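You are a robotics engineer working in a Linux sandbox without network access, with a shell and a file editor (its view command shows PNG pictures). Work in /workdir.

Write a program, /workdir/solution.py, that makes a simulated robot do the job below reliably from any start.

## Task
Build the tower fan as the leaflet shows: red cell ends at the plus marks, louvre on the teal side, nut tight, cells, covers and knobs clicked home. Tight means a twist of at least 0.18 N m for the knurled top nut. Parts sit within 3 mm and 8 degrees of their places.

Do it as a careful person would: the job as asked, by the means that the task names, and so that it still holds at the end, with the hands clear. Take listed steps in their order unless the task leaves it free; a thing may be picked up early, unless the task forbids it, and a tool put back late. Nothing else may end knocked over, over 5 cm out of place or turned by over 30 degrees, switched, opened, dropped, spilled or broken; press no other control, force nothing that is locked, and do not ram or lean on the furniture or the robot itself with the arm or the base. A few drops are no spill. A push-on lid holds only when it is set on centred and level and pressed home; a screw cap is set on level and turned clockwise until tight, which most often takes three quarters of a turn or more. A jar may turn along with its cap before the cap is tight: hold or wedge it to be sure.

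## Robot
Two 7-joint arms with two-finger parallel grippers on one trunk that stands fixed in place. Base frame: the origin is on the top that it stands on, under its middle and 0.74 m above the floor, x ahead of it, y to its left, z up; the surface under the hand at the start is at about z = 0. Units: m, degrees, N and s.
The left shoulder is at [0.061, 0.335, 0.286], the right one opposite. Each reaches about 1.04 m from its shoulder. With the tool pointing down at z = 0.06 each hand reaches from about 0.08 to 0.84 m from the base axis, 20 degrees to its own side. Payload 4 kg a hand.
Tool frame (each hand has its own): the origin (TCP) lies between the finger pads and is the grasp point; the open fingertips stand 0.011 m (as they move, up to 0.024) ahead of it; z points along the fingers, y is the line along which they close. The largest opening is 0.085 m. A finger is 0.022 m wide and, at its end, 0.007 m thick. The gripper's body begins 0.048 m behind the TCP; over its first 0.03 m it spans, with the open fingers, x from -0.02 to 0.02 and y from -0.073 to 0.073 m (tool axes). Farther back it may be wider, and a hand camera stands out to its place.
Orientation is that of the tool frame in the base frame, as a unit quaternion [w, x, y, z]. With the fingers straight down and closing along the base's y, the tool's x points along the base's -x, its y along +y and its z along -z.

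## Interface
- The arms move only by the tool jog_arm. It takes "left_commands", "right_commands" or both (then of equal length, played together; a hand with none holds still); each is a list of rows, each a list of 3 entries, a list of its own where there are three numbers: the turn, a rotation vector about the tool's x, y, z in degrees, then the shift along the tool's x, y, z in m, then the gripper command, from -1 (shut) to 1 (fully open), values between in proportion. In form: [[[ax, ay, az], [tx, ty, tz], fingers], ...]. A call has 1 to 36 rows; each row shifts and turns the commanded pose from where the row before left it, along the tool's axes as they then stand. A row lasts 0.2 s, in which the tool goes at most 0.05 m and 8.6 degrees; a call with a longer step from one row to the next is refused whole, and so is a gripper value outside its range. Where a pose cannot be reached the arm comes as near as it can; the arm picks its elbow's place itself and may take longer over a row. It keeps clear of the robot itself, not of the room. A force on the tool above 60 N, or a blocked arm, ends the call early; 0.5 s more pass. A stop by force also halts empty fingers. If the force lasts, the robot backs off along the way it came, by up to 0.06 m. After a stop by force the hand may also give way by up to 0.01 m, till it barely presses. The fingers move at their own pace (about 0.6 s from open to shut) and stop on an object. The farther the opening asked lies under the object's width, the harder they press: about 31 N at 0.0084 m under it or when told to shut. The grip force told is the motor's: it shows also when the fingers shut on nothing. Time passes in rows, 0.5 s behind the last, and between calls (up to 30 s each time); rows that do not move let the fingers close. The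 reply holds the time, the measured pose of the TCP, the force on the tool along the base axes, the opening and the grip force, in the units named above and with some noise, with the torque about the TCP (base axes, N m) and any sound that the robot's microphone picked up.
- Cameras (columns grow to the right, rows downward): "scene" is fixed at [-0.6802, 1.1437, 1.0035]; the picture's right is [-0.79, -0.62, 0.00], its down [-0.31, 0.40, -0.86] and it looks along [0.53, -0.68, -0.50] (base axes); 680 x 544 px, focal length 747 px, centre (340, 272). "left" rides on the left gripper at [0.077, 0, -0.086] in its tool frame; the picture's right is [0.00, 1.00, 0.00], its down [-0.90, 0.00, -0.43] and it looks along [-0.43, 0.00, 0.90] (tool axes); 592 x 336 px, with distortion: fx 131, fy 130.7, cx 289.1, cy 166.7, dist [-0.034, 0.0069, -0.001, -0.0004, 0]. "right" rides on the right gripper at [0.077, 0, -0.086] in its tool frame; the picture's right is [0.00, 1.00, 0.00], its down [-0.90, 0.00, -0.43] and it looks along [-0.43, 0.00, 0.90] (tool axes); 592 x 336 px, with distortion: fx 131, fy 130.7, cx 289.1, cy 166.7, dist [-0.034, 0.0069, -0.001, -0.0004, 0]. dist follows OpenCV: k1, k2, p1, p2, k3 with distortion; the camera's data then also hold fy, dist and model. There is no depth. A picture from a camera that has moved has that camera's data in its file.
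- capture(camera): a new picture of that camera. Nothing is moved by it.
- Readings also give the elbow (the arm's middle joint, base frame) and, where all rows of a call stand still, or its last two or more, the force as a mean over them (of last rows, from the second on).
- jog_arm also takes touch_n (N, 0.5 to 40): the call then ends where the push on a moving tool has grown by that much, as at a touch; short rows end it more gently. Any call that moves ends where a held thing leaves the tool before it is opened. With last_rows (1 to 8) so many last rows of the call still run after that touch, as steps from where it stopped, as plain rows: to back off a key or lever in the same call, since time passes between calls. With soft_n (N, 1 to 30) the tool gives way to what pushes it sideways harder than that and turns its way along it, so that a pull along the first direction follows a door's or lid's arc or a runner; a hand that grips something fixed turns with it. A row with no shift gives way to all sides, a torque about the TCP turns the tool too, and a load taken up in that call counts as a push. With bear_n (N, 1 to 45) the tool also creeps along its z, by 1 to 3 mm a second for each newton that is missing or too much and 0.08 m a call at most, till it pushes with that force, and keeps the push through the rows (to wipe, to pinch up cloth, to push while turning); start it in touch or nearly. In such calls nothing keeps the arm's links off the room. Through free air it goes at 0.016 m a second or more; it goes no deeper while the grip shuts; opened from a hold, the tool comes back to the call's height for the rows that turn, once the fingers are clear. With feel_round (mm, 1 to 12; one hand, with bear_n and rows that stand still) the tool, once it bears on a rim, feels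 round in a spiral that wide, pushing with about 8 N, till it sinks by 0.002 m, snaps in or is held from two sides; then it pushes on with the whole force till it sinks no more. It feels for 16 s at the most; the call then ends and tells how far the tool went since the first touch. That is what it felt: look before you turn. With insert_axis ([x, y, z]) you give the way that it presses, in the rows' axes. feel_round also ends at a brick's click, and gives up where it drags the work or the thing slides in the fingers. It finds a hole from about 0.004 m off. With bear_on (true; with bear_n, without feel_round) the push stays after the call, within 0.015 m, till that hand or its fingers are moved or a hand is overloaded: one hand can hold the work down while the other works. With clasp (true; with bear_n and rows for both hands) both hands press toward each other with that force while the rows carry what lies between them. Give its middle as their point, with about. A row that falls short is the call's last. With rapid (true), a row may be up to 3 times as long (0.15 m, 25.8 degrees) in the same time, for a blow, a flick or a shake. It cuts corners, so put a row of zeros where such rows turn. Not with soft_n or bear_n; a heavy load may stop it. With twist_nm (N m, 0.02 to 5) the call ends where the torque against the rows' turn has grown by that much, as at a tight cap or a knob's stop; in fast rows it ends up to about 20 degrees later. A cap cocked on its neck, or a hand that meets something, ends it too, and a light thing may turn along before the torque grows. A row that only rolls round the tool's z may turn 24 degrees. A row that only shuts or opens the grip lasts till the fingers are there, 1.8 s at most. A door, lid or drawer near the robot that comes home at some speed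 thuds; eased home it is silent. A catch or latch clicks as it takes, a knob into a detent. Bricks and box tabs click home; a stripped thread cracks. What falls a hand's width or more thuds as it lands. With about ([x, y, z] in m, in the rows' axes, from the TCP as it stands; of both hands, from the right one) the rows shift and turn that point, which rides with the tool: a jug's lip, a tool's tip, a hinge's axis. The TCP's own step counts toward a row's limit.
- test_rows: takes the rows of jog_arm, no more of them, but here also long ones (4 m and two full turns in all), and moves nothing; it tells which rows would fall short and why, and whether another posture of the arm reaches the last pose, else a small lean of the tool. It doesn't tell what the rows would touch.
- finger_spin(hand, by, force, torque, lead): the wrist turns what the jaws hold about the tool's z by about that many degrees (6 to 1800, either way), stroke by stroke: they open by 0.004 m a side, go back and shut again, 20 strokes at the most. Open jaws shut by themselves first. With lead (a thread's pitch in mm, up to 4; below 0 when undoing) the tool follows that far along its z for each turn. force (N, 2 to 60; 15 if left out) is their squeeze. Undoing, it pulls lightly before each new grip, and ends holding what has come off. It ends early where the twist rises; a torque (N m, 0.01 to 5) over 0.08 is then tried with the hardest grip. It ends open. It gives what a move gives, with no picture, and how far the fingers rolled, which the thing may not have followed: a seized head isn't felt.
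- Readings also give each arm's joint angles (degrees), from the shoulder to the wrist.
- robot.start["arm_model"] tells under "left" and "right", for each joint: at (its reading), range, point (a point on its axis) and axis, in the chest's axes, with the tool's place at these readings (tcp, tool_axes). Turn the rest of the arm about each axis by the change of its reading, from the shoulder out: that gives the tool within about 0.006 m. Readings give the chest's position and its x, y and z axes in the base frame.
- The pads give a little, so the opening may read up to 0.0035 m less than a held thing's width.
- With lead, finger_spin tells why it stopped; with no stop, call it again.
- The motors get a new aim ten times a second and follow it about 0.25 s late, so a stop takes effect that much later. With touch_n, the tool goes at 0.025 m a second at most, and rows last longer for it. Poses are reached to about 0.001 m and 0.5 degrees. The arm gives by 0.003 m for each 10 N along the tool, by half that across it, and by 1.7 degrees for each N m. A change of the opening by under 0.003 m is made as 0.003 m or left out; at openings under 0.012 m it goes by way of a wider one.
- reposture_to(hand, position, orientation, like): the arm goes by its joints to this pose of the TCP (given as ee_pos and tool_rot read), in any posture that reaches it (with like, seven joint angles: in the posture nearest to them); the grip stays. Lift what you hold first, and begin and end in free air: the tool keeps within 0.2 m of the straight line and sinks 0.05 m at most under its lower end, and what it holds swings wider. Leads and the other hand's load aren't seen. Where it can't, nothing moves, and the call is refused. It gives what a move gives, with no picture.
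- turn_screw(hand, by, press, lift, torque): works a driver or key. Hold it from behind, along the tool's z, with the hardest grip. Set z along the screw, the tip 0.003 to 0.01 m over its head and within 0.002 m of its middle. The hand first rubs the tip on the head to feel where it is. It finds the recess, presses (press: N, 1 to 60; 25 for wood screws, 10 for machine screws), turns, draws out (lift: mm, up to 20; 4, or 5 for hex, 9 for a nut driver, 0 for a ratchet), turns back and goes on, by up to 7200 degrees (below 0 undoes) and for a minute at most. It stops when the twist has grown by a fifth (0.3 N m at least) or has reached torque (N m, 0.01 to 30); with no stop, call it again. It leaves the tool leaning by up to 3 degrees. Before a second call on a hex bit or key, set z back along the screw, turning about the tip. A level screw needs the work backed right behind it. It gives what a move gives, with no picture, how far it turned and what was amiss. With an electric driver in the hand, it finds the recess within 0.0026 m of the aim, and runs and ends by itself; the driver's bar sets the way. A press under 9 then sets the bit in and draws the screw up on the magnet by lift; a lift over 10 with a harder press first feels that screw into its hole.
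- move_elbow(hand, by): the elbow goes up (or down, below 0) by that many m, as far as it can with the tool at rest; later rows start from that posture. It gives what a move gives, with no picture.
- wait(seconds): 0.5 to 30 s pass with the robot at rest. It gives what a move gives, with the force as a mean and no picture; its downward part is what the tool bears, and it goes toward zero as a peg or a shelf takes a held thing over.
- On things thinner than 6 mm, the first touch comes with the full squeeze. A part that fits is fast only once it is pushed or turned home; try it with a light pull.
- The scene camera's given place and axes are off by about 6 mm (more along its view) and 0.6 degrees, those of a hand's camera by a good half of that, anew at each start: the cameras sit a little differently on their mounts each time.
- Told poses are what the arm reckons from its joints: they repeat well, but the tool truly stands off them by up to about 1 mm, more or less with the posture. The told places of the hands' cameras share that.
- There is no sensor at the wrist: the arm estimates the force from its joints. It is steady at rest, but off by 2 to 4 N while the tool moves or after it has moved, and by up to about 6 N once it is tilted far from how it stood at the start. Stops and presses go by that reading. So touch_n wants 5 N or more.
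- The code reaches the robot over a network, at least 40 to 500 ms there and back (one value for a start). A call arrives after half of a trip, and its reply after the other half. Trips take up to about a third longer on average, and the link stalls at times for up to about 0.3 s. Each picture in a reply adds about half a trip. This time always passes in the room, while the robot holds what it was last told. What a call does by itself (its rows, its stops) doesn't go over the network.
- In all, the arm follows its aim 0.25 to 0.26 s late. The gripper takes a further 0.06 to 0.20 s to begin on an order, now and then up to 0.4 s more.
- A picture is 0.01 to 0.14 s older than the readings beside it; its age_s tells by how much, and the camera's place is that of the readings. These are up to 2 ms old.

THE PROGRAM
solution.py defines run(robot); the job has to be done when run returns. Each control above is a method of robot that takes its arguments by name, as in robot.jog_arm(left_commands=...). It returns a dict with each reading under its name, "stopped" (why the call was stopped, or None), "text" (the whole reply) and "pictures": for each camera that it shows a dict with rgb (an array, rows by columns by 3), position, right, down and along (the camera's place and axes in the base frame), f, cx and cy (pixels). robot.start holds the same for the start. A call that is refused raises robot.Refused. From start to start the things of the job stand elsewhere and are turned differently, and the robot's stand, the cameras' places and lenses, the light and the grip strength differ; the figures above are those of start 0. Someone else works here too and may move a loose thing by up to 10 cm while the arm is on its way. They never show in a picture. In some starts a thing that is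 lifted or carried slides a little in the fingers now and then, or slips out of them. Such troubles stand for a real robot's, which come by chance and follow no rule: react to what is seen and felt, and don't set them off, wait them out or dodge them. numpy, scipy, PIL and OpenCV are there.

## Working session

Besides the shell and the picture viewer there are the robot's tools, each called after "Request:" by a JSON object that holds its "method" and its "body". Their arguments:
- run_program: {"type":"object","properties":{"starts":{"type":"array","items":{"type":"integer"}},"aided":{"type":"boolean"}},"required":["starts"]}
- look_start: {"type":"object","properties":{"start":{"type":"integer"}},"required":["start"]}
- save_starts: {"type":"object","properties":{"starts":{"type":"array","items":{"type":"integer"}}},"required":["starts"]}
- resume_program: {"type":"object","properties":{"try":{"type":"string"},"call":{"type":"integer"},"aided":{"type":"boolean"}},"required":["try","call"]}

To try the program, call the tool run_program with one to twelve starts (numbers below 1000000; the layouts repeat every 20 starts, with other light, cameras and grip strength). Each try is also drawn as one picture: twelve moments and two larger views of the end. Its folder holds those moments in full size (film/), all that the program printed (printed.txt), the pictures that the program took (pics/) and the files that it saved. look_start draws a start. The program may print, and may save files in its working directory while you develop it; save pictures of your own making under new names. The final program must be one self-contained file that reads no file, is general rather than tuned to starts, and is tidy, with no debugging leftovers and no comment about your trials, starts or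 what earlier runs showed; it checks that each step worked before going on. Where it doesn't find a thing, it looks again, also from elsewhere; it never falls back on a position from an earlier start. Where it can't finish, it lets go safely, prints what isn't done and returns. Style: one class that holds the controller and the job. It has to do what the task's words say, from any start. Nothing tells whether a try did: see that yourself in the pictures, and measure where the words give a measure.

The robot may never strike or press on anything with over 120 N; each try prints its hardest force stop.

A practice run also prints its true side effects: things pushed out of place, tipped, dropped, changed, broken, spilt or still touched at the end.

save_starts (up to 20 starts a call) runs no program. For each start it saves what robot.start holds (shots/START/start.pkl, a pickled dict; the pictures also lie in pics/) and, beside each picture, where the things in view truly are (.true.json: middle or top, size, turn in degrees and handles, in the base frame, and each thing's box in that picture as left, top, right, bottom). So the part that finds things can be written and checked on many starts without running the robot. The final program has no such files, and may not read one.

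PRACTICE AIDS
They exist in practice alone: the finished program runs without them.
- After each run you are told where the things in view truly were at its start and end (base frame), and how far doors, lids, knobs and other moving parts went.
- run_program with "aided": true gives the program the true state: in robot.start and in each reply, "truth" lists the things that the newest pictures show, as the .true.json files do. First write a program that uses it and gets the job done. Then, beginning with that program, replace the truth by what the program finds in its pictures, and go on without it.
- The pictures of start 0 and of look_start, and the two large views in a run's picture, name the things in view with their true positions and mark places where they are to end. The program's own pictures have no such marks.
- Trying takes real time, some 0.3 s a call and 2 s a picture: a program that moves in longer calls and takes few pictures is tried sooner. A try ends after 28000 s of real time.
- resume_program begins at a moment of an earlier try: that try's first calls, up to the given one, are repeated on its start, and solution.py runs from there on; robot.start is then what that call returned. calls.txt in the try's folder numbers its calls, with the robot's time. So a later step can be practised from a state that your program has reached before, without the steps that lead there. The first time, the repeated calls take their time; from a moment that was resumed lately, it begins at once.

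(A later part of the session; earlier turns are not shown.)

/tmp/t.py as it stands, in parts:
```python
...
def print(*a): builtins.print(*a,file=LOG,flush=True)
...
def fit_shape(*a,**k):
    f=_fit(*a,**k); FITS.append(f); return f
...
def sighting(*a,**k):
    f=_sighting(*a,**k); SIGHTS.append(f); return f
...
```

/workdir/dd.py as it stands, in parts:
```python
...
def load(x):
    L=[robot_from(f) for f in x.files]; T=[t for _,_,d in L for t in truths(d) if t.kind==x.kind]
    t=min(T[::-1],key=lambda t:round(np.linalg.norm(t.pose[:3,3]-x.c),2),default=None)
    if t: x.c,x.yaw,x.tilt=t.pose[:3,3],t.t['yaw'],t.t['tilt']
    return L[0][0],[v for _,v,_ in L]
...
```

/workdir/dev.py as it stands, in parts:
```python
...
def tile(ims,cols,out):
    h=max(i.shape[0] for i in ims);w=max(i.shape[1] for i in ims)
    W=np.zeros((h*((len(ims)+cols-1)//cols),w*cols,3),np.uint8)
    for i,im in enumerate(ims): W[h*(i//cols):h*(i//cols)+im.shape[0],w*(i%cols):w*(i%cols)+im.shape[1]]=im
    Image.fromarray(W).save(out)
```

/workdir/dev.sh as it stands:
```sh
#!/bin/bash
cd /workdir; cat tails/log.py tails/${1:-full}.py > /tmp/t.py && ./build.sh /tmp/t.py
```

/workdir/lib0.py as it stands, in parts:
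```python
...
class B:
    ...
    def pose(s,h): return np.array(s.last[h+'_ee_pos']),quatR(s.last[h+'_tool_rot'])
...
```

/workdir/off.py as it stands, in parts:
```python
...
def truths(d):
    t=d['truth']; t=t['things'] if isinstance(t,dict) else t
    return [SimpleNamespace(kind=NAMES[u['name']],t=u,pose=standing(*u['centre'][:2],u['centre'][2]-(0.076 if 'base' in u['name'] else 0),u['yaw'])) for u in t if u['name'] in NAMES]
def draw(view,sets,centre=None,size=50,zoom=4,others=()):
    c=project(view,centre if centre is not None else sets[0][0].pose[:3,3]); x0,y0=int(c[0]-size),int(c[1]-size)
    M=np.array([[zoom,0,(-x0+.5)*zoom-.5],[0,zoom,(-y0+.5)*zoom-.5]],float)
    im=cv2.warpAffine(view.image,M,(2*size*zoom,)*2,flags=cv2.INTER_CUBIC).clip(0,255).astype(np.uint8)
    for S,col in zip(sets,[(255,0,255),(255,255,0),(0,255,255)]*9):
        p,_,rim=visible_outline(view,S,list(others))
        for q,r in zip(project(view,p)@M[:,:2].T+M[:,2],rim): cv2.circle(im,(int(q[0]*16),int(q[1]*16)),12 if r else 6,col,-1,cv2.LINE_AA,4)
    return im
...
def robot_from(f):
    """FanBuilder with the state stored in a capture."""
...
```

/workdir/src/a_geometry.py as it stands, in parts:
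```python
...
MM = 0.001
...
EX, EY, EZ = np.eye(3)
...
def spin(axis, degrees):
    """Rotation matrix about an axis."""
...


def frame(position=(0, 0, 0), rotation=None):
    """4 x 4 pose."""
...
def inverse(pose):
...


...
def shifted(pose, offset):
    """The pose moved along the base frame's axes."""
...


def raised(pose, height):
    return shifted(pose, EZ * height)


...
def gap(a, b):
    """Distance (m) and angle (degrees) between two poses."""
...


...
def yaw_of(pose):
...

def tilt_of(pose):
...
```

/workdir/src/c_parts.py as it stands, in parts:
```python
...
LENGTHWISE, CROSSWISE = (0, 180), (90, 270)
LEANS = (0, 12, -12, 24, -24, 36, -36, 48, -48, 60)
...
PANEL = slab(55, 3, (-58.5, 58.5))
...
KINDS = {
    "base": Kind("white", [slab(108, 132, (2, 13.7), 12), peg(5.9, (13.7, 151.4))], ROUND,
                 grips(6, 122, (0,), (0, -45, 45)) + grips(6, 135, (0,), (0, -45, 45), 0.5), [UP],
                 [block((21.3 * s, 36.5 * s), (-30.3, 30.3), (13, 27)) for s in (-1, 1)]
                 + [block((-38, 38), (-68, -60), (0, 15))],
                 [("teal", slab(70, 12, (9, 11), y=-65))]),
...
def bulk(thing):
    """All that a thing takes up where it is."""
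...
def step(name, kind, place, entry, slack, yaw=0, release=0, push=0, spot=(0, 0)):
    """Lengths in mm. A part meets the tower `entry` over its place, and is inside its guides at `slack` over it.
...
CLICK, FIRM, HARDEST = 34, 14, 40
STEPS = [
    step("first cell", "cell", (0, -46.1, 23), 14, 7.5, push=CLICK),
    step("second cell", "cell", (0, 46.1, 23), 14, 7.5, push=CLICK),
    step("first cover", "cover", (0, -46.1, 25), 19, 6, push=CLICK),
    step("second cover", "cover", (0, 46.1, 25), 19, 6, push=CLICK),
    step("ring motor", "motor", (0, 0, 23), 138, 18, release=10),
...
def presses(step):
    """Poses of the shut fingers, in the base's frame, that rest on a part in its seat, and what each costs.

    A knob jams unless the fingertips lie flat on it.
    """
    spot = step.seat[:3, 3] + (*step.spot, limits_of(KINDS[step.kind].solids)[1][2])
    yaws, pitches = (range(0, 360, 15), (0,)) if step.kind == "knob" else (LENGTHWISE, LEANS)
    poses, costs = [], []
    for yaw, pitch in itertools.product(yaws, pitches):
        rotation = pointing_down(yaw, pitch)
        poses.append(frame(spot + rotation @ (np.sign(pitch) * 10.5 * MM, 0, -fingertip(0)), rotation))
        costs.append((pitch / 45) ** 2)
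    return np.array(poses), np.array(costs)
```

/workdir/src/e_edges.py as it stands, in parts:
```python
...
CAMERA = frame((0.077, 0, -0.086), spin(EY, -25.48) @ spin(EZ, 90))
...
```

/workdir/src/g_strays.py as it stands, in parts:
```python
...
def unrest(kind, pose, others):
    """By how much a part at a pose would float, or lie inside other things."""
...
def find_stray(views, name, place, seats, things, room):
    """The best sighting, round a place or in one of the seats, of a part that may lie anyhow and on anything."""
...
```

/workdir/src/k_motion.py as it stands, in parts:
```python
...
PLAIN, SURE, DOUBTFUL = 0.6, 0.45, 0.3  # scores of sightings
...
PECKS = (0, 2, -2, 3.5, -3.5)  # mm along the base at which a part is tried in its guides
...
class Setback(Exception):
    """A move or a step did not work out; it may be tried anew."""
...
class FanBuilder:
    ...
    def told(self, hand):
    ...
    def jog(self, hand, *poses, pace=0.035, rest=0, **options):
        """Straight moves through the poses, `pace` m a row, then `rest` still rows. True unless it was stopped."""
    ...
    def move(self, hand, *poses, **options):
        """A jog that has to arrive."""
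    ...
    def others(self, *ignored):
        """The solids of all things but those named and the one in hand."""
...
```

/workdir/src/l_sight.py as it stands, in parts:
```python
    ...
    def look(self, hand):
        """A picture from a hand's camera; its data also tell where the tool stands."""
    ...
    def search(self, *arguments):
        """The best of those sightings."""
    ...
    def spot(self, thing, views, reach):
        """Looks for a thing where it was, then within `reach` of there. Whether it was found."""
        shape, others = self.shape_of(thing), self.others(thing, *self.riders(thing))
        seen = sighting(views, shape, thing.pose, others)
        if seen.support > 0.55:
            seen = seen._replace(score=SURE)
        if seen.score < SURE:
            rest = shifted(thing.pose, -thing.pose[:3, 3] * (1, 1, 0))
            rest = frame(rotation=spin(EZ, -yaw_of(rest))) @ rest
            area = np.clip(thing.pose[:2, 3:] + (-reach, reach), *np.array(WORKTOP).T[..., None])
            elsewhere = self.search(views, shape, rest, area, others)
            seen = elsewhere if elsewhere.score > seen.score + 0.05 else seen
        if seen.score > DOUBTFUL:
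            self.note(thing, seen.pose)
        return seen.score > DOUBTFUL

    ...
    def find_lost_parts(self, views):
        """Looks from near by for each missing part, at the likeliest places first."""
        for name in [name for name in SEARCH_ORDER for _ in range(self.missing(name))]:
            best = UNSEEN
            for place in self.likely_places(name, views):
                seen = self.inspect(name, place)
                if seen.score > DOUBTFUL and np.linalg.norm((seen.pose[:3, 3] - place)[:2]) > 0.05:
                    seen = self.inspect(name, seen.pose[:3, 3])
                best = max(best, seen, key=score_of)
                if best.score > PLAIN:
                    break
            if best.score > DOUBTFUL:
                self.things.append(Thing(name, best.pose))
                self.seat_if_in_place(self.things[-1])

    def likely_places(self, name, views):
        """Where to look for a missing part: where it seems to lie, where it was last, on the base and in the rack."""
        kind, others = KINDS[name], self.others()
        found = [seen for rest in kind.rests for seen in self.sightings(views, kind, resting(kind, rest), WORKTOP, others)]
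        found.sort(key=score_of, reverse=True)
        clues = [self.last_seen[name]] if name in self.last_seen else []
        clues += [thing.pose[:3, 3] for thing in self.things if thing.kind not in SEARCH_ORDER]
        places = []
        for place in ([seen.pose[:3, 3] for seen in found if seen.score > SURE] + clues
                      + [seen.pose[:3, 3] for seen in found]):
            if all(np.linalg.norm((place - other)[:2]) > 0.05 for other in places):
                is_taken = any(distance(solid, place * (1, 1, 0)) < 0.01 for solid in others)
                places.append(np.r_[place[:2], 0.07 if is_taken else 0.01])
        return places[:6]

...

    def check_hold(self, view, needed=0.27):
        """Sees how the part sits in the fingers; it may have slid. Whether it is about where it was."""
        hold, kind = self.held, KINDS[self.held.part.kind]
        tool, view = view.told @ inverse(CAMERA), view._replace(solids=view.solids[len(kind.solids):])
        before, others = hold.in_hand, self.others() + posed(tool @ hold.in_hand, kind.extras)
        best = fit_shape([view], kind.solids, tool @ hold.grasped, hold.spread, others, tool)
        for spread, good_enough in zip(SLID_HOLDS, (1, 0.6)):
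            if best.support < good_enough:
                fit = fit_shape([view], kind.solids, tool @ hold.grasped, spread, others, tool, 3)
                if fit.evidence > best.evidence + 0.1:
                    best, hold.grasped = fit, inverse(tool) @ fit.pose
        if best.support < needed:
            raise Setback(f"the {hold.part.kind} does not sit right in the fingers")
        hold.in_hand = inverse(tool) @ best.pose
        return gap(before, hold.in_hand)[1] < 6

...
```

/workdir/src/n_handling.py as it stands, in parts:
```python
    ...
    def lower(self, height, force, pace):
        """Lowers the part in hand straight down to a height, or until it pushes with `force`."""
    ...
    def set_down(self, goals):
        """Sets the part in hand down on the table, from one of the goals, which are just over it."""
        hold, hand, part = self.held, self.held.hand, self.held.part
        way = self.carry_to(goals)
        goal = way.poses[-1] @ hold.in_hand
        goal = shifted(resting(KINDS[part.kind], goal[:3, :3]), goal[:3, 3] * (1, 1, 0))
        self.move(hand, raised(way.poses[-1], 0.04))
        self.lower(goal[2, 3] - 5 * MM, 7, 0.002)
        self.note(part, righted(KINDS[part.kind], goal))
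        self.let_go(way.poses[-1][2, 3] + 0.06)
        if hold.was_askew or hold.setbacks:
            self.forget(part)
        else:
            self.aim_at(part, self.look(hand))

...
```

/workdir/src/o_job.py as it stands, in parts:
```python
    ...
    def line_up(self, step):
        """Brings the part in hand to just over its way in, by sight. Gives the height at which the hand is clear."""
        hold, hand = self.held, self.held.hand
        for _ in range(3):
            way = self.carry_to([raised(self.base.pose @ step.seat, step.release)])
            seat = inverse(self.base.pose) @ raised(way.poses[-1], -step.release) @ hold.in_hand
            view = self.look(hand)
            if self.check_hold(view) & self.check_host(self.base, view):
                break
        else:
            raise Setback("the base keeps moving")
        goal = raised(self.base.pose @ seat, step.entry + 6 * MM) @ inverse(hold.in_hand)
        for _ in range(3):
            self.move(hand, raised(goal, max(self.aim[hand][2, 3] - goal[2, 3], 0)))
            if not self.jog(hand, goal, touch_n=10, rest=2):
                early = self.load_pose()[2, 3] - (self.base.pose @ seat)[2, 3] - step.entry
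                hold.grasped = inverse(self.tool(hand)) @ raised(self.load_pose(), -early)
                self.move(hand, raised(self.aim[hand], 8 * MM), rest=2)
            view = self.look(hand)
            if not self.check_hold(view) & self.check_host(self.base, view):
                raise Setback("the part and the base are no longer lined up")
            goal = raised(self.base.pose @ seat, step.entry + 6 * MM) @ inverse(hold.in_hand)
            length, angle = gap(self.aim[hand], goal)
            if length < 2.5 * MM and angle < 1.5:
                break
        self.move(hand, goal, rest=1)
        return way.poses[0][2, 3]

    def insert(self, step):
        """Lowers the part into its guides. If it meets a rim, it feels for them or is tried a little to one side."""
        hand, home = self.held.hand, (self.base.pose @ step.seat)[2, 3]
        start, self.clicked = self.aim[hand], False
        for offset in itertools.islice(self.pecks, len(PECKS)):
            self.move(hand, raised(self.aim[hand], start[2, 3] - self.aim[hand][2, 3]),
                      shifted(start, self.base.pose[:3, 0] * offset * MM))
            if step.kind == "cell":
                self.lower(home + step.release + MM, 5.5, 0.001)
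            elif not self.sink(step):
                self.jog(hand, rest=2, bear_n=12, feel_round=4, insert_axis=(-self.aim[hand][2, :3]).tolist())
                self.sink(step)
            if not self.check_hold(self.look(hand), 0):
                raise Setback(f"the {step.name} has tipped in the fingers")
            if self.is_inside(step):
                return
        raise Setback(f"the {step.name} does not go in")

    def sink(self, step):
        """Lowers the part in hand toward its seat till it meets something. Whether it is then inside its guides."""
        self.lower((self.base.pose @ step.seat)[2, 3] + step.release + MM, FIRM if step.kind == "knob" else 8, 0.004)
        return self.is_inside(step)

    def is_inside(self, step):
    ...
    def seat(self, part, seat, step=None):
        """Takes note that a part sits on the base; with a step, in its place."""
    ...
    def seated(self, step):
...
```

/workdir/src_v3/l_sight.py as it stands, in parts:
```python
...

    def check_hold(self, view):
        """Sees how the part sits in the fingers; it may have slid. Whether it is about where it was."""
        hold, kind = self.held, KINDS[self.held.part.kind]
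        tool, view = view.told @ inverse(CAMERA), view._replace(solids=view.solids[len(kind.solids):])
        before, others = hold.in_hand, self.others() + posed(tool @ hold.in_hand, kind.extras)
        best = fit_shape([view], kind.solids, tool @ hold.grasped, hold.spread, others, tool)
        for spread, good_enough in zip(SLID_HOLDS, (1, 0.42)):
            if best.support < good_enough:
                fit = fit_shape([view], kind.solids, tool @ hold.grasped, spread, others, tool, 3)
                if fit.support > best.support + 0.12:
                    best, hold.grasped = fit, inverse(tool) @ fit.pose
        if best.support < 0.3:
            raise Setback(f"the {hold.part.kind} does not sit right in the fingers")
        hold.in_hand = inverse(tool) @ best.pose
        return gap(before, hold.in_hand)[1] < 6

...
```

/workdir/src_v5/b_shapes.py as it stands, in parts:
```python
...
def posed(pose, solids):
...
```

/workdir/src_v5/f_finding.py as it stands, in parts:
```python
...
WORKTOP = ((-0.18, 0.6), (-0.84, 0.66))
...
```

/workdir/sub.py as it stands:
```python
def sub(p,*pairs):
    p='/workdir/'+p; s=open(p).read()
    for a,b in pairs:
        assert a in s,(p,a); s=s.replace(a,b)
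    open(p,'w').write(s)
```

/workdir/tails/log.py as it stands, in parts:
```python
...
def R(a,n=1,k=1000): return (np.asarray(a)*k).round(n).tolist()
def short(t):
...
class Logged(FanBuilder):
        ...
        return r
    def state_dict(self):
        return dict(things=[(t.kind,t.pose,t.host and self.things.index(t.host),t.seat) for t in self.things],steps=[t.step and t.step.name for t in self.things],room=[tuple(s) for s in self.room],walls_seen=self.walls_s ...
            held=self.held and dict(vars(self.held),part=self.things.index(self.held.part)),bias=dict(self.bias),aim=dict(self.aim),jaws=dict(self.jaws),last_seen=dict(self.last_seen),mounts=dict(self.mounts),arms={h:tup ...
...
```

```bash
cd /workdir && cp -r src src_v6 && python - <<'E'
from sub import sub
sub('src/c_parts.py',
('''    A knob jams unless the fingertips lie flat on it.
    """''','''    A knob jams unless the fingertips lie flat on it; a panel may wedge between them if it is in line with their gap.
    """'''),
('''    yaws, pitches = (range(0, 360, 15), (0,)) if step.kind == "knob" else (LENGTHWISE, LEANS)
''','''    yaws = (30, 150, 210, 330) if PANEL in KINDS[step.kind].solids[:1] else LENGTHWISE
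    yaws, pitches = (range(0, 360, 15), (0,)) if step.kind == "knob" else (yaws, LEANS)
'''.replace('PANEL in KINDS[step.kind].solids[:1]','step.kind in ("louvre", "mesh")')))
sub('src/o_job.py',
('''        hand, home = self.held.hand, (self.base.pose @ step.seat)[2, 3]
        start, self.clicked = self.aim[hand], False
        for offset in itertools.islice(self.pecks, len(PECKS)):
            self.move(hand, raised(self.aim[hand], start[2, 3] - self.aim[hand][2, 3]),
                      shifted(start, self.base.pose[:3, 0] * offset * MM))
            if step.kind == "cell":
                self.lower(home + step.release + MM, 5.5, 0.001)
            elif not self.sink(step):
                self.jog(hand, rest=2, bear_n=12, feel_round=4, insert_axis=(-self.aim[hand][2, :3]).tolist())
                self.sink(step)
            if not self.check_hold(self.look(hand), 0):
                raise Setback(f"the {step.name} has tipped in the fingers")
            if self.is_inside(step):
                return
        raise Setback(f"the {step.name} does not go in")
''','''        hold, hand = self.held, self.held.hand
        start, self.clicked = self.aim[hand] @ hold.in_hand, False
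        for offset in itertools.islice(self.pecks, len(PECKS)):
            over = shifted(start, self.base.pose[:3, 0] * offset * MM) @ inverse(hold.in_hand)
            self.move(hand, over)
            if not self.sink(step) and step.kind != "cell":
                self.jog(hand, rest=2, bear_n=12, feel_round=4, insert_axis=(-self.aim[hand][2, :3]).tolist())
                self.sink(step)
            if self.is_inside(step):
                return
            back = raised(self.aim[hand], over[2, 3] - self.aim[hand][2, 3])
            if step.kind == "nut" and self.is_caught(back):
                return
            self.move(hand, back, rest=2)
            if not self.check_hold(self.look(hand)):
                raise Setback(f"the {step.name} has tipped in the fingers")
        raise Setback(f"the {step.name} does not go in")

    def is_caught(self, goal):
        """Draws the nut in hand gently up to a pose. Whether its thread holds it back; it is then let down again."""
        hand, start = self.held.hand, self.aim[self.held.hand]
        if self.jog(hand, raised(start, 2 * MM), rest=1) and self.jog(hand, goal, touch_n=5, pace=0.001):
            return False
        self.jog(hand, start, rest=1)
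        return True
'''),
('''        self.lower((self.base.pose @ step.seat)[2, 3] + step.release + MM, FIRM if step.kind == "knob" else 8, 0.004)
''','''        force, pace = {"cell": (5.5, 0.001), "knob": (FIRM, 0.004)}.get(step.kind, (8, 0.004))
        self.lower((self.base.pose @ step.seat)[2, 3] + step.release + MM, force, pace)
'''))
sub('src/l_sight.py',
('''    def check_hold(self, view, needed=0.27):''','''    def check_hold(self, view):'''),
('''                fit = fit_shape([view], kind.solids, tool @ hold.grasped, spread, others, tool, 3)
                if fit.evidence > best.evidence + 0.1:
                    best, hold.grasped = fit, inverse(tool) @ fit.pose
        if best.support < needed:''','''                fit = fit_shape([view], kind.solids, tool @ before, spread, others, tool, 3)
                best = fit if fit.evidence > best.evidence + 0.1 else best
        if best.support < 0.27:'''),
('''        """Looks for a thing where it was, then within `reach` of there. Whether it was found."""''',
 '''        """Looks for a thing where it was and, unless it seems to be there, within `reach`. Whether it was found."""'''),
('''        if seen.support > 0.55:
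            seen = seen._replace(score=SURE)
        if seen.score < SURE:
            rest = shifted(thing.pose, -thing.pose[:3, 3] * (1, 1, 0))
            rest = frame(rotation=spin(EZ, -yaw_of(rest))) @ rest
            area = np.clip(thing.pose[:2, 3:] + (-reach, reach), *np.array(WORKTOP).T[..., None])
            elsewhere = self.search(views, shape, rest, area, others)
            seen = elsewhere if elsewhere.score > seen.score + 0.05 else seen
''','''        if seen.support > 0.55 or seen.score > SURE:
            seen, reach = seen._replace(score=max(seen.score, SURE)), min(reach, 0.03)
        rest = shifted(thing.pose, -thing.pose[:3, 3] * (1, 1, 0))
        rest = frame(rotation=spin(EZ, -yaw_of(rest))) @ rest
        area = np.clip(thing.pose[:2, 3:] + (-reach, reach), *np.array(WORKTOP).T[..., None])
        elsewhere = self.search(views, shape, rest, area, others)
        seen = elsewhere if elsewhere.score > seen.score + 0.05 else seen
'''))
sub('src/n_handling.py',
('''        self.move(hand, raised(way.poses[-1], 0.04))
        self.lower(''','''        if not hold.setbacks:
            self.move(hand, raised(way.poses[-1], 0.04))
        self.lower('''))
E
cat > q2.py <<'E'
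exec(open('/workdir/off.py').read())
# re-run aim_at on all take caps: error against truth, old vs new spot
fs=sorted(glob.glob('runs/0[12][690]*/cap*take_*'))[int(sys.argv[1])::2]; out=[]
for f in fs:
    s,v,d=robot_from(f); kind=f.split('take_')[1][:-4]
    P=[t for t in s.things if t.kind==kind and not t.host and not t.askew]
    if not P or kind=='base': continue
    tool=v.told@inverse(CAMERA); p=min(P,key=lambda t:gap(t.pose,tool)[0])
    T=[t for t in truths(d) if t.kind==kind]
    if not T or gap(p.pose,tool)[0]>.12: continue
    old=sighting([v],KINDS[kind],p.pose,s.others(p)); t0=time.process_time(); ok=s.spot(p,[v],.13); dt=time.process_time()-t0
    e=lambda q:min(np.linalg.norm((t.pose[:3,3]-q[:3,3])[:2]) for t in T)*1000
    out.append((f,kind,ok,e(old.pose),e(p.pose),gap(old.pose,p.pose),old.score,old.support,dt))
pickle.dump(out,open(f'/tmp/q2_{sys.argv[1]}.pk','wb'))
E
export OMP_NUM_THREADS=1 OPENBLAS_NUM_THREADS=1; (timeout 560 python q2.py 0 & timeout 560 python q2.py 1; wait); python - <<'E'
import pickle,numpy as np
D=sum((pickle.load(open(f'/tmp/q2_{k}.pk','rb')) for k in (0,1)),[]); print(len(D),np.mean([r[-1] for r in D]))
for r in sorted(D):
    if r[5][0]>0.0003 or r[5][1]>1 and r[1] in('cell','cover','plate') or not r[2] or r[4]>3: print(r[0][5:],r[2],'old %.1f new %.1f'%r[3:5],'d %.1f %.0f'%(r[5][0]*1000,r[5][1]),'%.2f %.2f'%r[6:8])
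E
```

```text
417 0.044726481875299845
016_start59/cap_0764_take_louvre.pkl False old 876.2 new 878.8 d 3.2 0 0.00 0.18
016_start60/cap_0136_take_cover.pkl True old 82.7 new 2.7 d 80.3 3 0.00 0.05
016_start61/cap_0091_take_cell.pkl True old 59.6 new 2.4 d 61.7 37 0.00 0.02
016_start61/cap_0457_take_knob.pkl True old 107.9 new 107.9 d 0.0 0 0.75 0.74
016_start62/cap_0157_take_cover.pkl True old 58.5 new 1.3 d 57.9 5 0.00 0.01
016_start62/cap_0179_take_cover.pkl True old 3.0 new 3.0 d 0.0 0 0.80 0.75
016_start62/cap_0580_take_knob.pkl True old 457.8 new 457.8 d 0.0 0 0.69 0.64
016_start66/cap_0618_take_knob.pkl True old 390.9 new 390.9 d 0.0 0 0.67 0.59
016_start70/cap_0293_take_drum.pkl True old 3.2 new 3.2 d 0.0 0 0.59 0.55
016_start70/cap_0575_take_knob.pkl True old 459.9 new 459.9 d 0.0 0 0.78 0.65
016_start71/cap_0130_take_cover.pkl True old 69.8 new 1.2 d 70.9 2 0.00 0.10
016_start71/cap_0498_take_knob.pkl True old 157.4 new 157.4 d 0.0 0 0.69 0.61
016_start74/cap_0127_take_cover.pkl True old 64.1 new 1.2 d 63.8 0 0.00 0.03
016_start74/cap_0311_take_drum.pkl True old 3.6 new 3.6 d 0.0 0 0.40 0.29
016_start74/cap_0373_take_drum.pkl True old 3.0 new 3.0 d 0.0 0 0.41 0.30
016_start74/cap_0496_take_drum.pkl True old 4.0 new 4.0 d 0.0 0 0.41 0.31
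016_start74/cap_0554_take_drum.pkl True old 3.4 new 3.4 d 0.0 0 0.39 0.27
016_start74/cap_0613_take_drum.pkl True old 5.2 new 5.2 d 0.0 0 0.41 0.33
016_start74/cap_0617_take_drum.pkl True old 4.0 new 4.0 d 0.0 0 0.39 0.28
016_start74/cap_0675_take_drum.pkl True old 3.8 new 3.8 d 0.0 0 0.39 0.31
016_start76/cap_0717_take_knob.pkl True old 517.6 new 517.6 d 0.0 0 0.70 0.62
019_start112/cap_0503_take_knob.pkl True old 157.0 new 157.0 d 0.0 0 0.70 0.65
019_start113/cap_0189_take_motor.pkl True old 60.2 new 1.5 d 58.8 0 0.00 0.02
019_start116/cap_0612_take_knob.pkl True old 310.0 new 310.0 d 0.0 0 0.69 0.62
019_start117/cap_0675_take_knob.pkl True old 261.2 new 261.2 d 0.0 0 0.71 0.66
019_start118/cap_0552_take_knob.pkl True old 387.8 new 387.8 d 0.0 0 0.69 0.65
019_start119/cap_0380_take_drum.pkl True old 78.8 new 0.7 d 78.4 0 0.00 0.03
020_start112/cap_0557_take_knob.pkl True old 157.4 new 157.4 d 0.0 0 0.70 0.64
020_start115/cap_0598_take_knob.pkl True old 359.4 new 359.4 d 0.0 0 0.64 0.54
020_start120/cap_0057_take_cell.pkl True old 97.4 new 1.7 d 98.0 0 0.00 0.03
020_start121/cap_0261_take_drum.pkl True old 3.4 new 3.4 d 0.0 0 0.65 0.57
020_start122/cap_0119_take_cover.pkl True old 89.7 new 19.0 d 80.1 15 0.00 0.03
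020_start122/cap_0125_take_cover.pkl True old 17.5 new 0.2 d 17.3 0 0.63 0.66
020_start122/cap_0428_take_drum.pkl True old 3.0 new 3.0 d 0.0 0 0.64 0.58
020_start122/cap_0476_take_drum.pkl True old 3.4 new 3.4 d 0.0 0 0.67 0.62
020_start122/cap_0759_take_knob.pkl True old 462.0 new 462.0 d 0.0 0 0.66 0.61
020_start123/cap_0457_take_nut.pkl True old 62.4 new 3.1 d 65.5 0 0.00 0.07
020_start123/cap_0560_take_knob.pkl True old 469.2 new 469.2 d 0.0 0 0.76 0.71
020_start124/cap_0123_take_cover.pkl True old 72.7 new 2.5 d 70.3 9 0.00 0.01
020_start124/cap_0264_take_drum.pkl True old 3.3 new 3.3 d 0.0 0 0.64 0.58
020_start124/cap_0458_take_nut.pkl True old 3.2 new 3.2 d 0.0 0 0.49 0.44
020_start124/cap_0521_take_knob.pkl True old 101.3 new 101.3 d 0.0 0 0.73 0.70
020_start125/cap_0239_take_drum.pkl True old 3.5 new 3.5 d 0.0 0 0.67 0.62
020_start126/cap_0509_take_knob.pkl True old 389.6 new 389.6 d 0.0 0 0.73 0.71
```

```bash
cd /workdir && python - <<'E'
from sub import sub
sub('src/o_job.py',
('''            self.move(hand, over)
            if not self.sink''','''            self.move(hand, over, rest=2)
            unloaded = self.force(hand)[2]
            if not self.sink'''),
('''            if self.is_inside(step):
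                return
            back = raised(self.aim[hand], over[2, 3] - self.aim[hand][2, 3])
            if step.kind == "nut" and self.is_caught(back):
                return
            self.move(hand, back, rest=2)
''','''            if self.is_inside(step) or step.kind == "nut" and self.force_if_drawn(hand) < unloaded - 5:
                return
            self.move(hand, raised(self.aim[hand], over[2, 3] - self.aim[hand][2, 3]), rest=2)
'''),
('''    def is_caught(self, goal):
        """Draws the nut in hand gently up to a pose. Whether its thread holds it back; it is then let down again."""
        hand, start = self.held.hand, self.aim[self.held.hand]
        if self.jog(hand, raised(start, 2 * MM), rest=1) and self.jog(hand, goal, touch_n=5, pace=0.001):
            return False
        self.jog(hand, start, rest=1)
        return True
''','''    def force_if_drawn(self, hand):
        """The upward force on a hand that is drawn up a little for a moment; it tells if a thread has caught."""
        start = self.aim[hand]
        self.jog(hand, raised(start, 4 * MM), rest=3)
        force = self.force(hand)[2]
        self.jog(hand, start, rest=1)
        return force
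'''))
sub('tails/log.py',
('''    def state_dict(self):''','''    def move(self,hand,*p,**k):
        try: return FanBuilder.move(self,hand,*p,**k)
        except Setback as e:
            if 'short' in str(e): g=gap(self.tool(hand),self.aim[hand]); print('  SHORT',self.robot.calls,R(g[0]),round(g[1],1),k,R(self.aim[hand][:3,3],0),self.state[hand+'_joint angles'],short(self.state['text']))
            raise
    def state_dict(self):'''))
E
cat src/g_strays.py; cat st.py | head -50
```

```text
# ---------------------------------------------------------------- finding a part that lies anyhow

# What a part may look like from any side, in light or shade, where that differs from its colour from above.
ANY_SIDE = {"cover": "tan", "motor": "grey", "nut": "grey"}
# The face of a part that is plain while the one opposite is not: its direction, and half its size (mm).
PLAIN_FACES = {"cover": (EZ, (33, 11, 11)), "knob": (EZ, (3.5, 3.5, 7)), "nut": (EZ, (6, 6, 10)), "side": (EX, (5, 24, 50))}
VOXEL = 4 * MM


def surprise(view, colour, things, room):
    """For each pixel, how much better a colour explains it than the table and the known things do, from -1 to 1."""
    size = view.image.shape[1::-1]
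    pixels = 2.0 * np.indices((size[1] // 2, size[0] // 2))[::-1].transpose(1, 2, 0) + 0.5
    points = back_project(view, pixels)

    def covered(solids):
        mask = hidden(points, view.pose[:3, 3], solids).reshape(pixels.shape[:2])
        return cv2.resize(cv2.dilate(mask.astype(np.float32), np.ones((3, 3))), size)

    table = coloured(view.tint, "table")
    match = coloured(view.tint, colour) * (1 - 0.7 * table)
    explained = np.maximum(np.maximum(table, 0.7 * coloured(view.tint, "shadow")), covered(room + OFF_THE_TABLE))
    for thing in things:
        if in_picture(view, project(view, thing.pose[:3, 3]), -100):
            kind = KINDS[thing.kind]
            looks = np.maximum(coloured(view.tint, kind.colour), coloured(view.tint, ANY_SIDE.get(thing.kind, kind.colour)))
            explained = np.maximum(explained, covered(bulk(thing)) * np.maximum(looks, 0.4))
            for spot_colour, solid in kind.spots:
                explained = np.maximum(explained, covered(posed(thing.pose, [solid])) * coloured(view.tint, spot_colour))
    return cv2.GaussianBlur((match - explained).astype(np.float32), (0, 0), 1.0)


def surprise_in_space(views, maps, grid, others):
    """The views' mean surprise at each point of a grid; low inside known things."""
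    points = grid.reshape(-1, 3)
    pixels = [project(view, points) for view in views]
    values = np.array([sample(image, at) for image, at in zip(maps, pixels)])
    seen = np.array([in_picture(view, at) * sample(view.clear, at) for view, at in zip(views, pixels)])
    open_points = np.flatnonzero((values * seen).max(0) > -0.1)
    for k, view in enumerate(views):
        seen[k, open_points] *= ~hidden(points[open_points], view.pose[:3, 3], others)
    result = ((values * seen).sum(0) - 0.25) / (seen.sum(0) + 1.2)
    inside = clearance(others, points[open_points, None], np.zeros(1), VOXEL) < -MM
    result[open_points[inside]] = -1
    return result.reshape(grid.shape[:3])


def is_round(solid):
    return solid.radius >= solid.half[0]


def levelled(kind, pose):
    """A round part spun about its axis, so that its y is level."""
    axis = pose[:3, :3] @ kind.solids[0].pose[:3, 2]
    if not is_round(kind.solids[0]) or abs(axis[2]) > 0.99:
        return pose
    y = unit(np.cross(EZ, axis))
    axes = (axis, y, np.cross(axis, y)) if kind.turns is KEYED else (np.cross(y, axis), y, axis)
    return frame(pose[:3, 3], np.column_stack(axes))


def filling_poses(kind, space, corner, count):
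    """Unlike poses in which a part takes in much of the surprise in a space, each with how much."""
    rng, body = np.random.default_rng(3), kind.solids[0]
    points = apply(body.pose, rng.uniform(-1, 1, (400, 3)) * body.half)
    points = points[distance(body, points) < 0][:70]
    size = np.linalg.norm(body.half)

    def fill(places, rotations):
        index = (points @ rotations.transpose(0, 2, 1) + places[:, None] - corner) / VOXEL
        return map_coordinates(space, index.transpose(2, 0, 1), order=1, cval=-1.0).mean(1)

    odds = gaussian_filter(space, body.half.min() / VOXEL / 2).clip(0.01).ravel() ** 4
    places = corner + VOXEL * np.column_stack(np.unravel_index(rng.choice(odds.size, 12000, p=odds / odds.sum()), space.shape))
    rotations = Rotation.random(len(places), rng).as_matrix()
    rotations[::2] = turns(EZ, rng.uniform(0, 7, 6000)) @ np.array(kind.rests)[rng.integers(len(kind.rests), size=6000)]
    keep = spread_out(places, fill(places, rotations), 2 * size, 100)[:400]
    places, rotations = places[keep], rotations[keep]
    best = fill(places, rotations)
    for stride in np.geomspace(size / 6, MM, 60):
        there = places + rng.normal(0, stride, places.shape)
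        turned = Rotation.from_rotvec(rng.normal(0, stride / size, places.shape)).as_matrix() @ rotations
        values = fill(there, turned)
        better = values > best
        places[better], rotations[better], best[better] = there[better], turned[better], values[better]
    found = []
    for k in np.argsort(-best):
        pose = frame(places[k], rotations[k])
        near = [other for other in found if np.linalg.norm(other[:3, 3] - places[k]) < size]
        if len(found) < count and len(near) < count / 2 and not any(alike(body, pose, other) for other in near):
            found.append(pose)
    return found, lambda pose: float(fill(pose[None, :3, 3], pose[None, :3, :3])[0])


def spread_out(places, values, spacing, most):
    """The indices of places from the best on, with no more than `most` in any cube of some size."""
    counts, result = Counter(), []
    for k in np.argsort(-values):
        cube = tuple(places[k] // spacing)
        counts[cube] += 1
        if counts[cube] <= most:
            result.append(k)
    return result


def unrest(kind, pose, others):
    """By how much a part at a pose would float, or lie inside other things."""
    rims = [(solid.pose, perimeter(solid, 5 * MM)[0], z) for solid in posed(pose, kind.solids + kind.extras)
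            for z in np.linspace(-1, 1, 5) * solid.half[2]]
    points = np.vstack([apply(at, np.insert(rim, 2, z, axis=1)) for at, rim, z in rims])
    return abs(min(distance(solid, points).min() for solid in others + [TABLE]))


def alike(solid, a, b):
    """Whether a solid takes up much the same room at two poses."""
    cosines = np.abs(np.diag((a @ solid.pose)[:3, :3].T @ (b @ solid.pose)[:3, :3]))
    turned = cosines[2 if is_round(solid) else 0:].min() < np.cos(min(0.4, 0.007 / solid.half.max()))
    return not turned and np.linalg.norm(a[:3, 3] - b[:3, 3]) < 7 * MM


def roughness(views, pose, normal, half, others):
    """How unevenly bright a face of a part looks, from 0 to 1; 0.5 if it does not show."""
    grid = np.array(list(itertools.product(np.linspace(-1, 1, 13), repeat=2)))
    axis = np.abs(normal).argmax()
    points = apply(pose, np.insert(grid, axis, normal[axis], axis=1) * half * MM)
    total, weights = 0.025, 0.05
    for view in views:
        eye, pixels = view.pose[:3, 3], project(view, points)
        seen = in_picture(view, pixels) & ~hidden(points, eye, others + view.solids, view.beads)
        weight = max(unit(eye - points.mean(0)) @ pose[:3, :3] @ normal - 0.3, 0) * seen.mean() ** 4
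        if weight:
            total, weights = total + weight * min(sample(view.tint, pixels[seen])[:, 2].std() / 0.16, 1), weights + weight
    return total / weights


def right_way_round(views, name, pose, others):
    """How well the marks that tell a part's ends or faces apart agree with a pose, from -1 to 1."""
    if name == "plate":
        return fit_shape(views, KINDS[name].extras[:2], pose, (1, 1, 1, 0, 0, 0), others + posed(pose, KINDS[name].solids)).support
    if name in PLAIN_FACES:
        normal, half = PLAIN_FACES[name]
        return roughness(views, pose, -normal, half, others) - roughness(views, pose, normal, half, others)
    return sum(colour_share(views, apply(pose, solid.pose[None, :3, 3]), colour, others)[0][0]
               for colour, solid in KINDS[name].spots if colour == "red")


def lying_poses(kind, pose, others):
    """The ways in which a part near a pose could lie flat on what is under it."""
    under = [limits_of([solid])[1][2] for solid in others
             if solid.pose[2, 3] < pose[2, 3] and distance(solid, np.r_[pose[:2, 3], solid.pose[2, 3]]) < 0]
    longest = pose[:3, np.argmax(np.diff(limits_of(kind.solids), axis=0))]
    heading = np.degrees(np.arctan2(longest[1], longest[0]))
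    return [standing(*pose[:2, 3], max(under, default=0), heading + turn) @ resting(kind, rest) for rest in kind.rests
            for turn in range(0, 360, 90 if kind.turns is not ROUND else 360 if abs(rest[2, 2]) > 0.9 else 20)]


def find_stray(views, name, place, seats, things, room):
    """The best sighting, round a place or in one of the seats, of a part that may lie anyhow and on anything."""
    kind, others = KINDS[name], [solid for thing in things for solid in bulk(thing)]
    maps = [surprise(view, ANY_SIDE.get(name, kind.colour), things, room) for view in views]
    corner = np.r_[place[:2] - 32 * VOXEL, -VOXEL]
    grid = corner + VOXEL * np.indices((65, 65, 50)).transpose(1, 2, 3, 0)
    poses, fill = filling_poses(kind, surprise_in_space(views, maps, grid, others + [TABLE]), corner, 30)
    swing = min(14, 0.25 / np.linalg.norm(kind.solids[0].half))
    free, flat = np.repeat((3, swing), 3), (3, 3, 0, 0, 0, swing)

    def fitted(pose, spread, favour=0.0):
        fit = fit_shape(views, kind.solids, pose, spread, others, rounds=3)
        doubt = np.clip(unrest(kind, fit.pose, others) / (30 * MM) - 0.07, 0, 0.15)
        return Sighting(fit.pose, fit.evidence + 0.5 * fill(fit.pose) - doubt + favour, fit.support)

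    best = max((fitted(pose, free) for pose in poses), key=score_of)
    for jolt in DRAWS[-12:] * free * np.repeat((MM, np.radians(1)), 3):
        best = max(best, fitted(twisted(best.pose, jolt), free), key=score_of)
    middle = frame(np.mean(limits_of(kind.solids), axis=0))
    flips = [middle @ frame(rotation=spin(axis, 180)) @ inverse(middle) for axis in (EX, EY, EZ)]
    found = [best] + [fitted(best.pose @ flip, 0.6 * free) for flip in flips]
    found += [fitted(pose, flat, 0.1) for pose in lying_poses(kind, best.pose, others)]
    found += [fitted(seat, (0.7, 0.7, 1.5, 0.5, 0.5, 0.5), 0.1) for seat in seats]
    best = max(sorted(found, key=score_of)[-10:],
               key=lambda seen: seen.score + 0.3 * right_way_round(views, name, seen.pose, others))
    return best._replace(pose=levelled(kind, righted(kind, best.pose)))
exec(open('/workdir/dd.py').read())
# add inspections of run 018
for run in sorted(glob.glob('runs/018*')):
    fs=sorted(glob.glob(run+'/cap*close*')); prev=0; seen=set()
    for l in open(run+'/log.txt'):
        m=re.match(r"  INSPECT (\d+) (\w+) (\[.*?\]) sup \S+ \((\[.*?\]), 'err (\[.*?\]) yaw (\S+) tilt (\S+)/(\S+)'",l)
        if not m: continue
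        F=[f for f in fs if prev<int(f.split('_')[2])<=int(m[1])]; prev=int(m[1]); c=(np.array(eval(m[4]))-eval(m[5]))*MM
        key=(m[2],tuple((c*200).round()),m[8])
        if key in seen: continue
        seen.add(key); D.append(SimpleNamespace(run=run,kind=m[2],files=F,c=c,place=np.array(eval(m[3]))*MM,yaw=0,tilt=float(m[8])))
sel=sys.argv[1].split(','); part=int(sys.argv[2]); neg=len(sys.argv)>3
for i,x in list(enumerate(D))[part::2] if part<2 else enumerate(D):
    if not(x.kind in sel or str(i) in sel or sel==['all'] or sel==['new'] and i>59): continue
    s,V=load(x); t=time.time(); K=KINDS[x.kind]
    seats=[raised(s.base.pose@q.seat,h) for q in STEPS if q.kind==x.kind and not s.seated(q) for h in (0,.7*q.slack)]
    f=find_stray(V,x.kind,getattr(x,'place',x.c+(.01,-.01,0)),seats,s.things,s.room[1:]); p=f.pose
    tl=tilt_of(p); dy=(yaw_of(p)-x.yaw+180)%360-180; e=np.linalg.norm(p[:3,3]-x.c)*1000
    good=e<3.2 and (min(abs(tl-x.tilt),abs(180-tl-x.tilt) if x.kind in('drum','motor','side','louvre','mesh') else 99)<5 or x.kind=='cell')
    print('ok' if good else 'BAD',x.kind,i,'z%.0f'%(x.c[2]*1000),'s%.2f sup%.2f'%(f.score,f.support),'e',*[int(e) for e in R(p[:3,3]-x.c,0)],'t%.0f/%.0f'%(tl,x.tilt),'%.0fs'%(time.time()-t),x.run[-3:],flush=True)
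    pickle.dump(f.pose,open(f'/tmp/st{i}.pk','wb'))
```

```bash
cd /workdir && export OMP_NUM_THREADS=1 OPENBLAS_NUM_THREADS=1; cat > q3.py <<'E'
import sys; sys.argv=['x','none','2']
exec(open('/workdir/st.py').read())
ims=[]
for i in (73,86,87):
    x=D[i]; s,V=load(x); K=KINDS['nut']; others=[b for t in s.things for b in bulk(t)]
    seats=[raised(s.base.pose@q.seat,h) for q in STEPS if q.kind==x.kind and not s.seated(q) for h in (0,.7*q.slack)]
    print(i,R(x.c,0),R(x.place,0),x.tilt,[R(p[:3,3],0) for p in seats],len(V))
    for p in seats:
        f=fit_shape(V,K.solids,p,(0.7,0.7,1.5,.5,.5,.5),others,rounds=3); print('  ',R(f.pose[:3,3]-x.c),f[1:],unrest(K,f.pose,others))
    f=find_stray(V,x.kind,x.place,seats,s.things,s.room[1:]); print(R(f.pose[:3,3]-x.c),tilt_of(f.pose),f[1:])
    ims+=[draw(v,[posed(frame(x.c),K.solids)],x.c,30,4,others) for v in V[:5]]
tile(ims,5,'v/a.png')
E
python q3.py
```

```text
73 [74.0, -168.0, 152.0] [75.0, -166.0, 70.0] 0 [[75.0, -167.0, 150.0], [75.0, -167.0, 156.0]] 4
   [-0.6, 0.4, -0.3] (0.3951788398212868, 0.3728365732589526) 0.0021220563529305014
   [1.1, 2.6, 7.1] (0.1961900639177895, 0.18248246119864264) 0.003225540230083955
[10.4, -26.7, -86.4] 90.40256686427686 (np.float64(0.3268771198150799), 0.442650405879854)
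86 [265.0, -198.0, 152.0] [270.0, -203.0, 70.0] 90 [[282.0, -200.0, 150.0], [282.0, -200.0, 156.0]] 5
   [15.9, -0.8, -0.5] (0.2266798752066319, 0.21425906012681645) 0.0020552514556298595
   [18.7, -2.0, 1.8] (0.2554915581079972, 0.24134669675945752) 0.0023830999554816535
[10.3, -33.2, -30.5] 93.79935787998495 (np.float64(0.4969504283729063), 0.4703661177417169)
87 [265.0, -200.0, 152.0] [280.0, -241.0, 123.0] 60 [[282.0, -200.0, 150.0], [282.0, -200.0, 156.0]] 5
   [14.9, 1.6, -0.7] (0.29560855616400067, 0.2814899385561678) 0.0019378299826926671
   [15.2, 1.6, 0.1] (0.29802374543655924, 0.28378977550526086) 0.0026297485604130097
[0.8, 3.1, -0.5] 90.00000000002647 (np.float64(0.5416951306298253), 0.39718149890372756)
```

View /workdir/v/a.png

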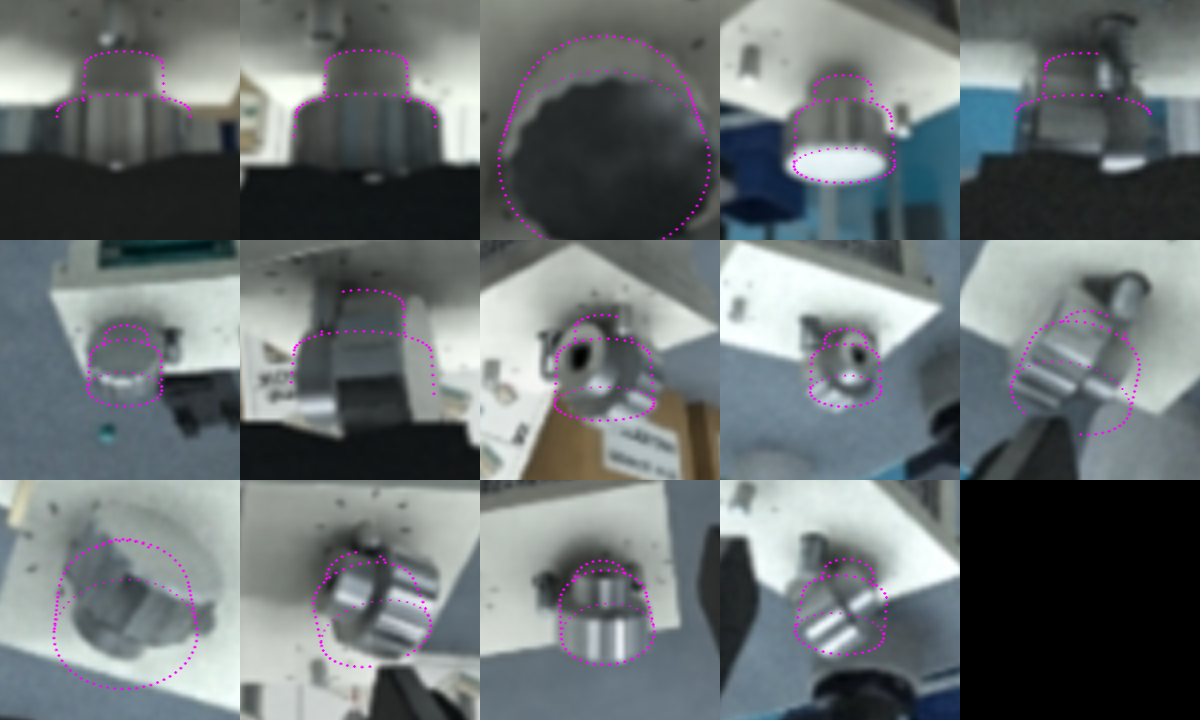

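```bash
cd /workdir && python - <<'E'
from sub import sub
sub('src/l_sight.py',
('''                if seen.score > DOUBTFUL and np.linalg.norm((seen.pose[:3, 3] - place)[:2]) > 0.05:''',
 '''                if seen.score > DOUBTFUL and np.linalg.norm(seen.pose[:3, 3] - place) > 0.06:'''),
('''        places = []
        for place in ([seen''','''        places, height = [], min(step.seat[2, 3] for step in STEPS if step.kind == name and not self.seated(step))
        for place in ([seen'''),
('''0.07 if is_taken else 0.01''','''max(height, 0.07) if is_taken else 0.01'''))
E
./dev.sh full; rm -rf runs/021* runs/022*; df -h . | tail -1; du -sh runs
```

```text
/dev/vda        252G  9.5G   72G  12% /
8.0G	runs
```

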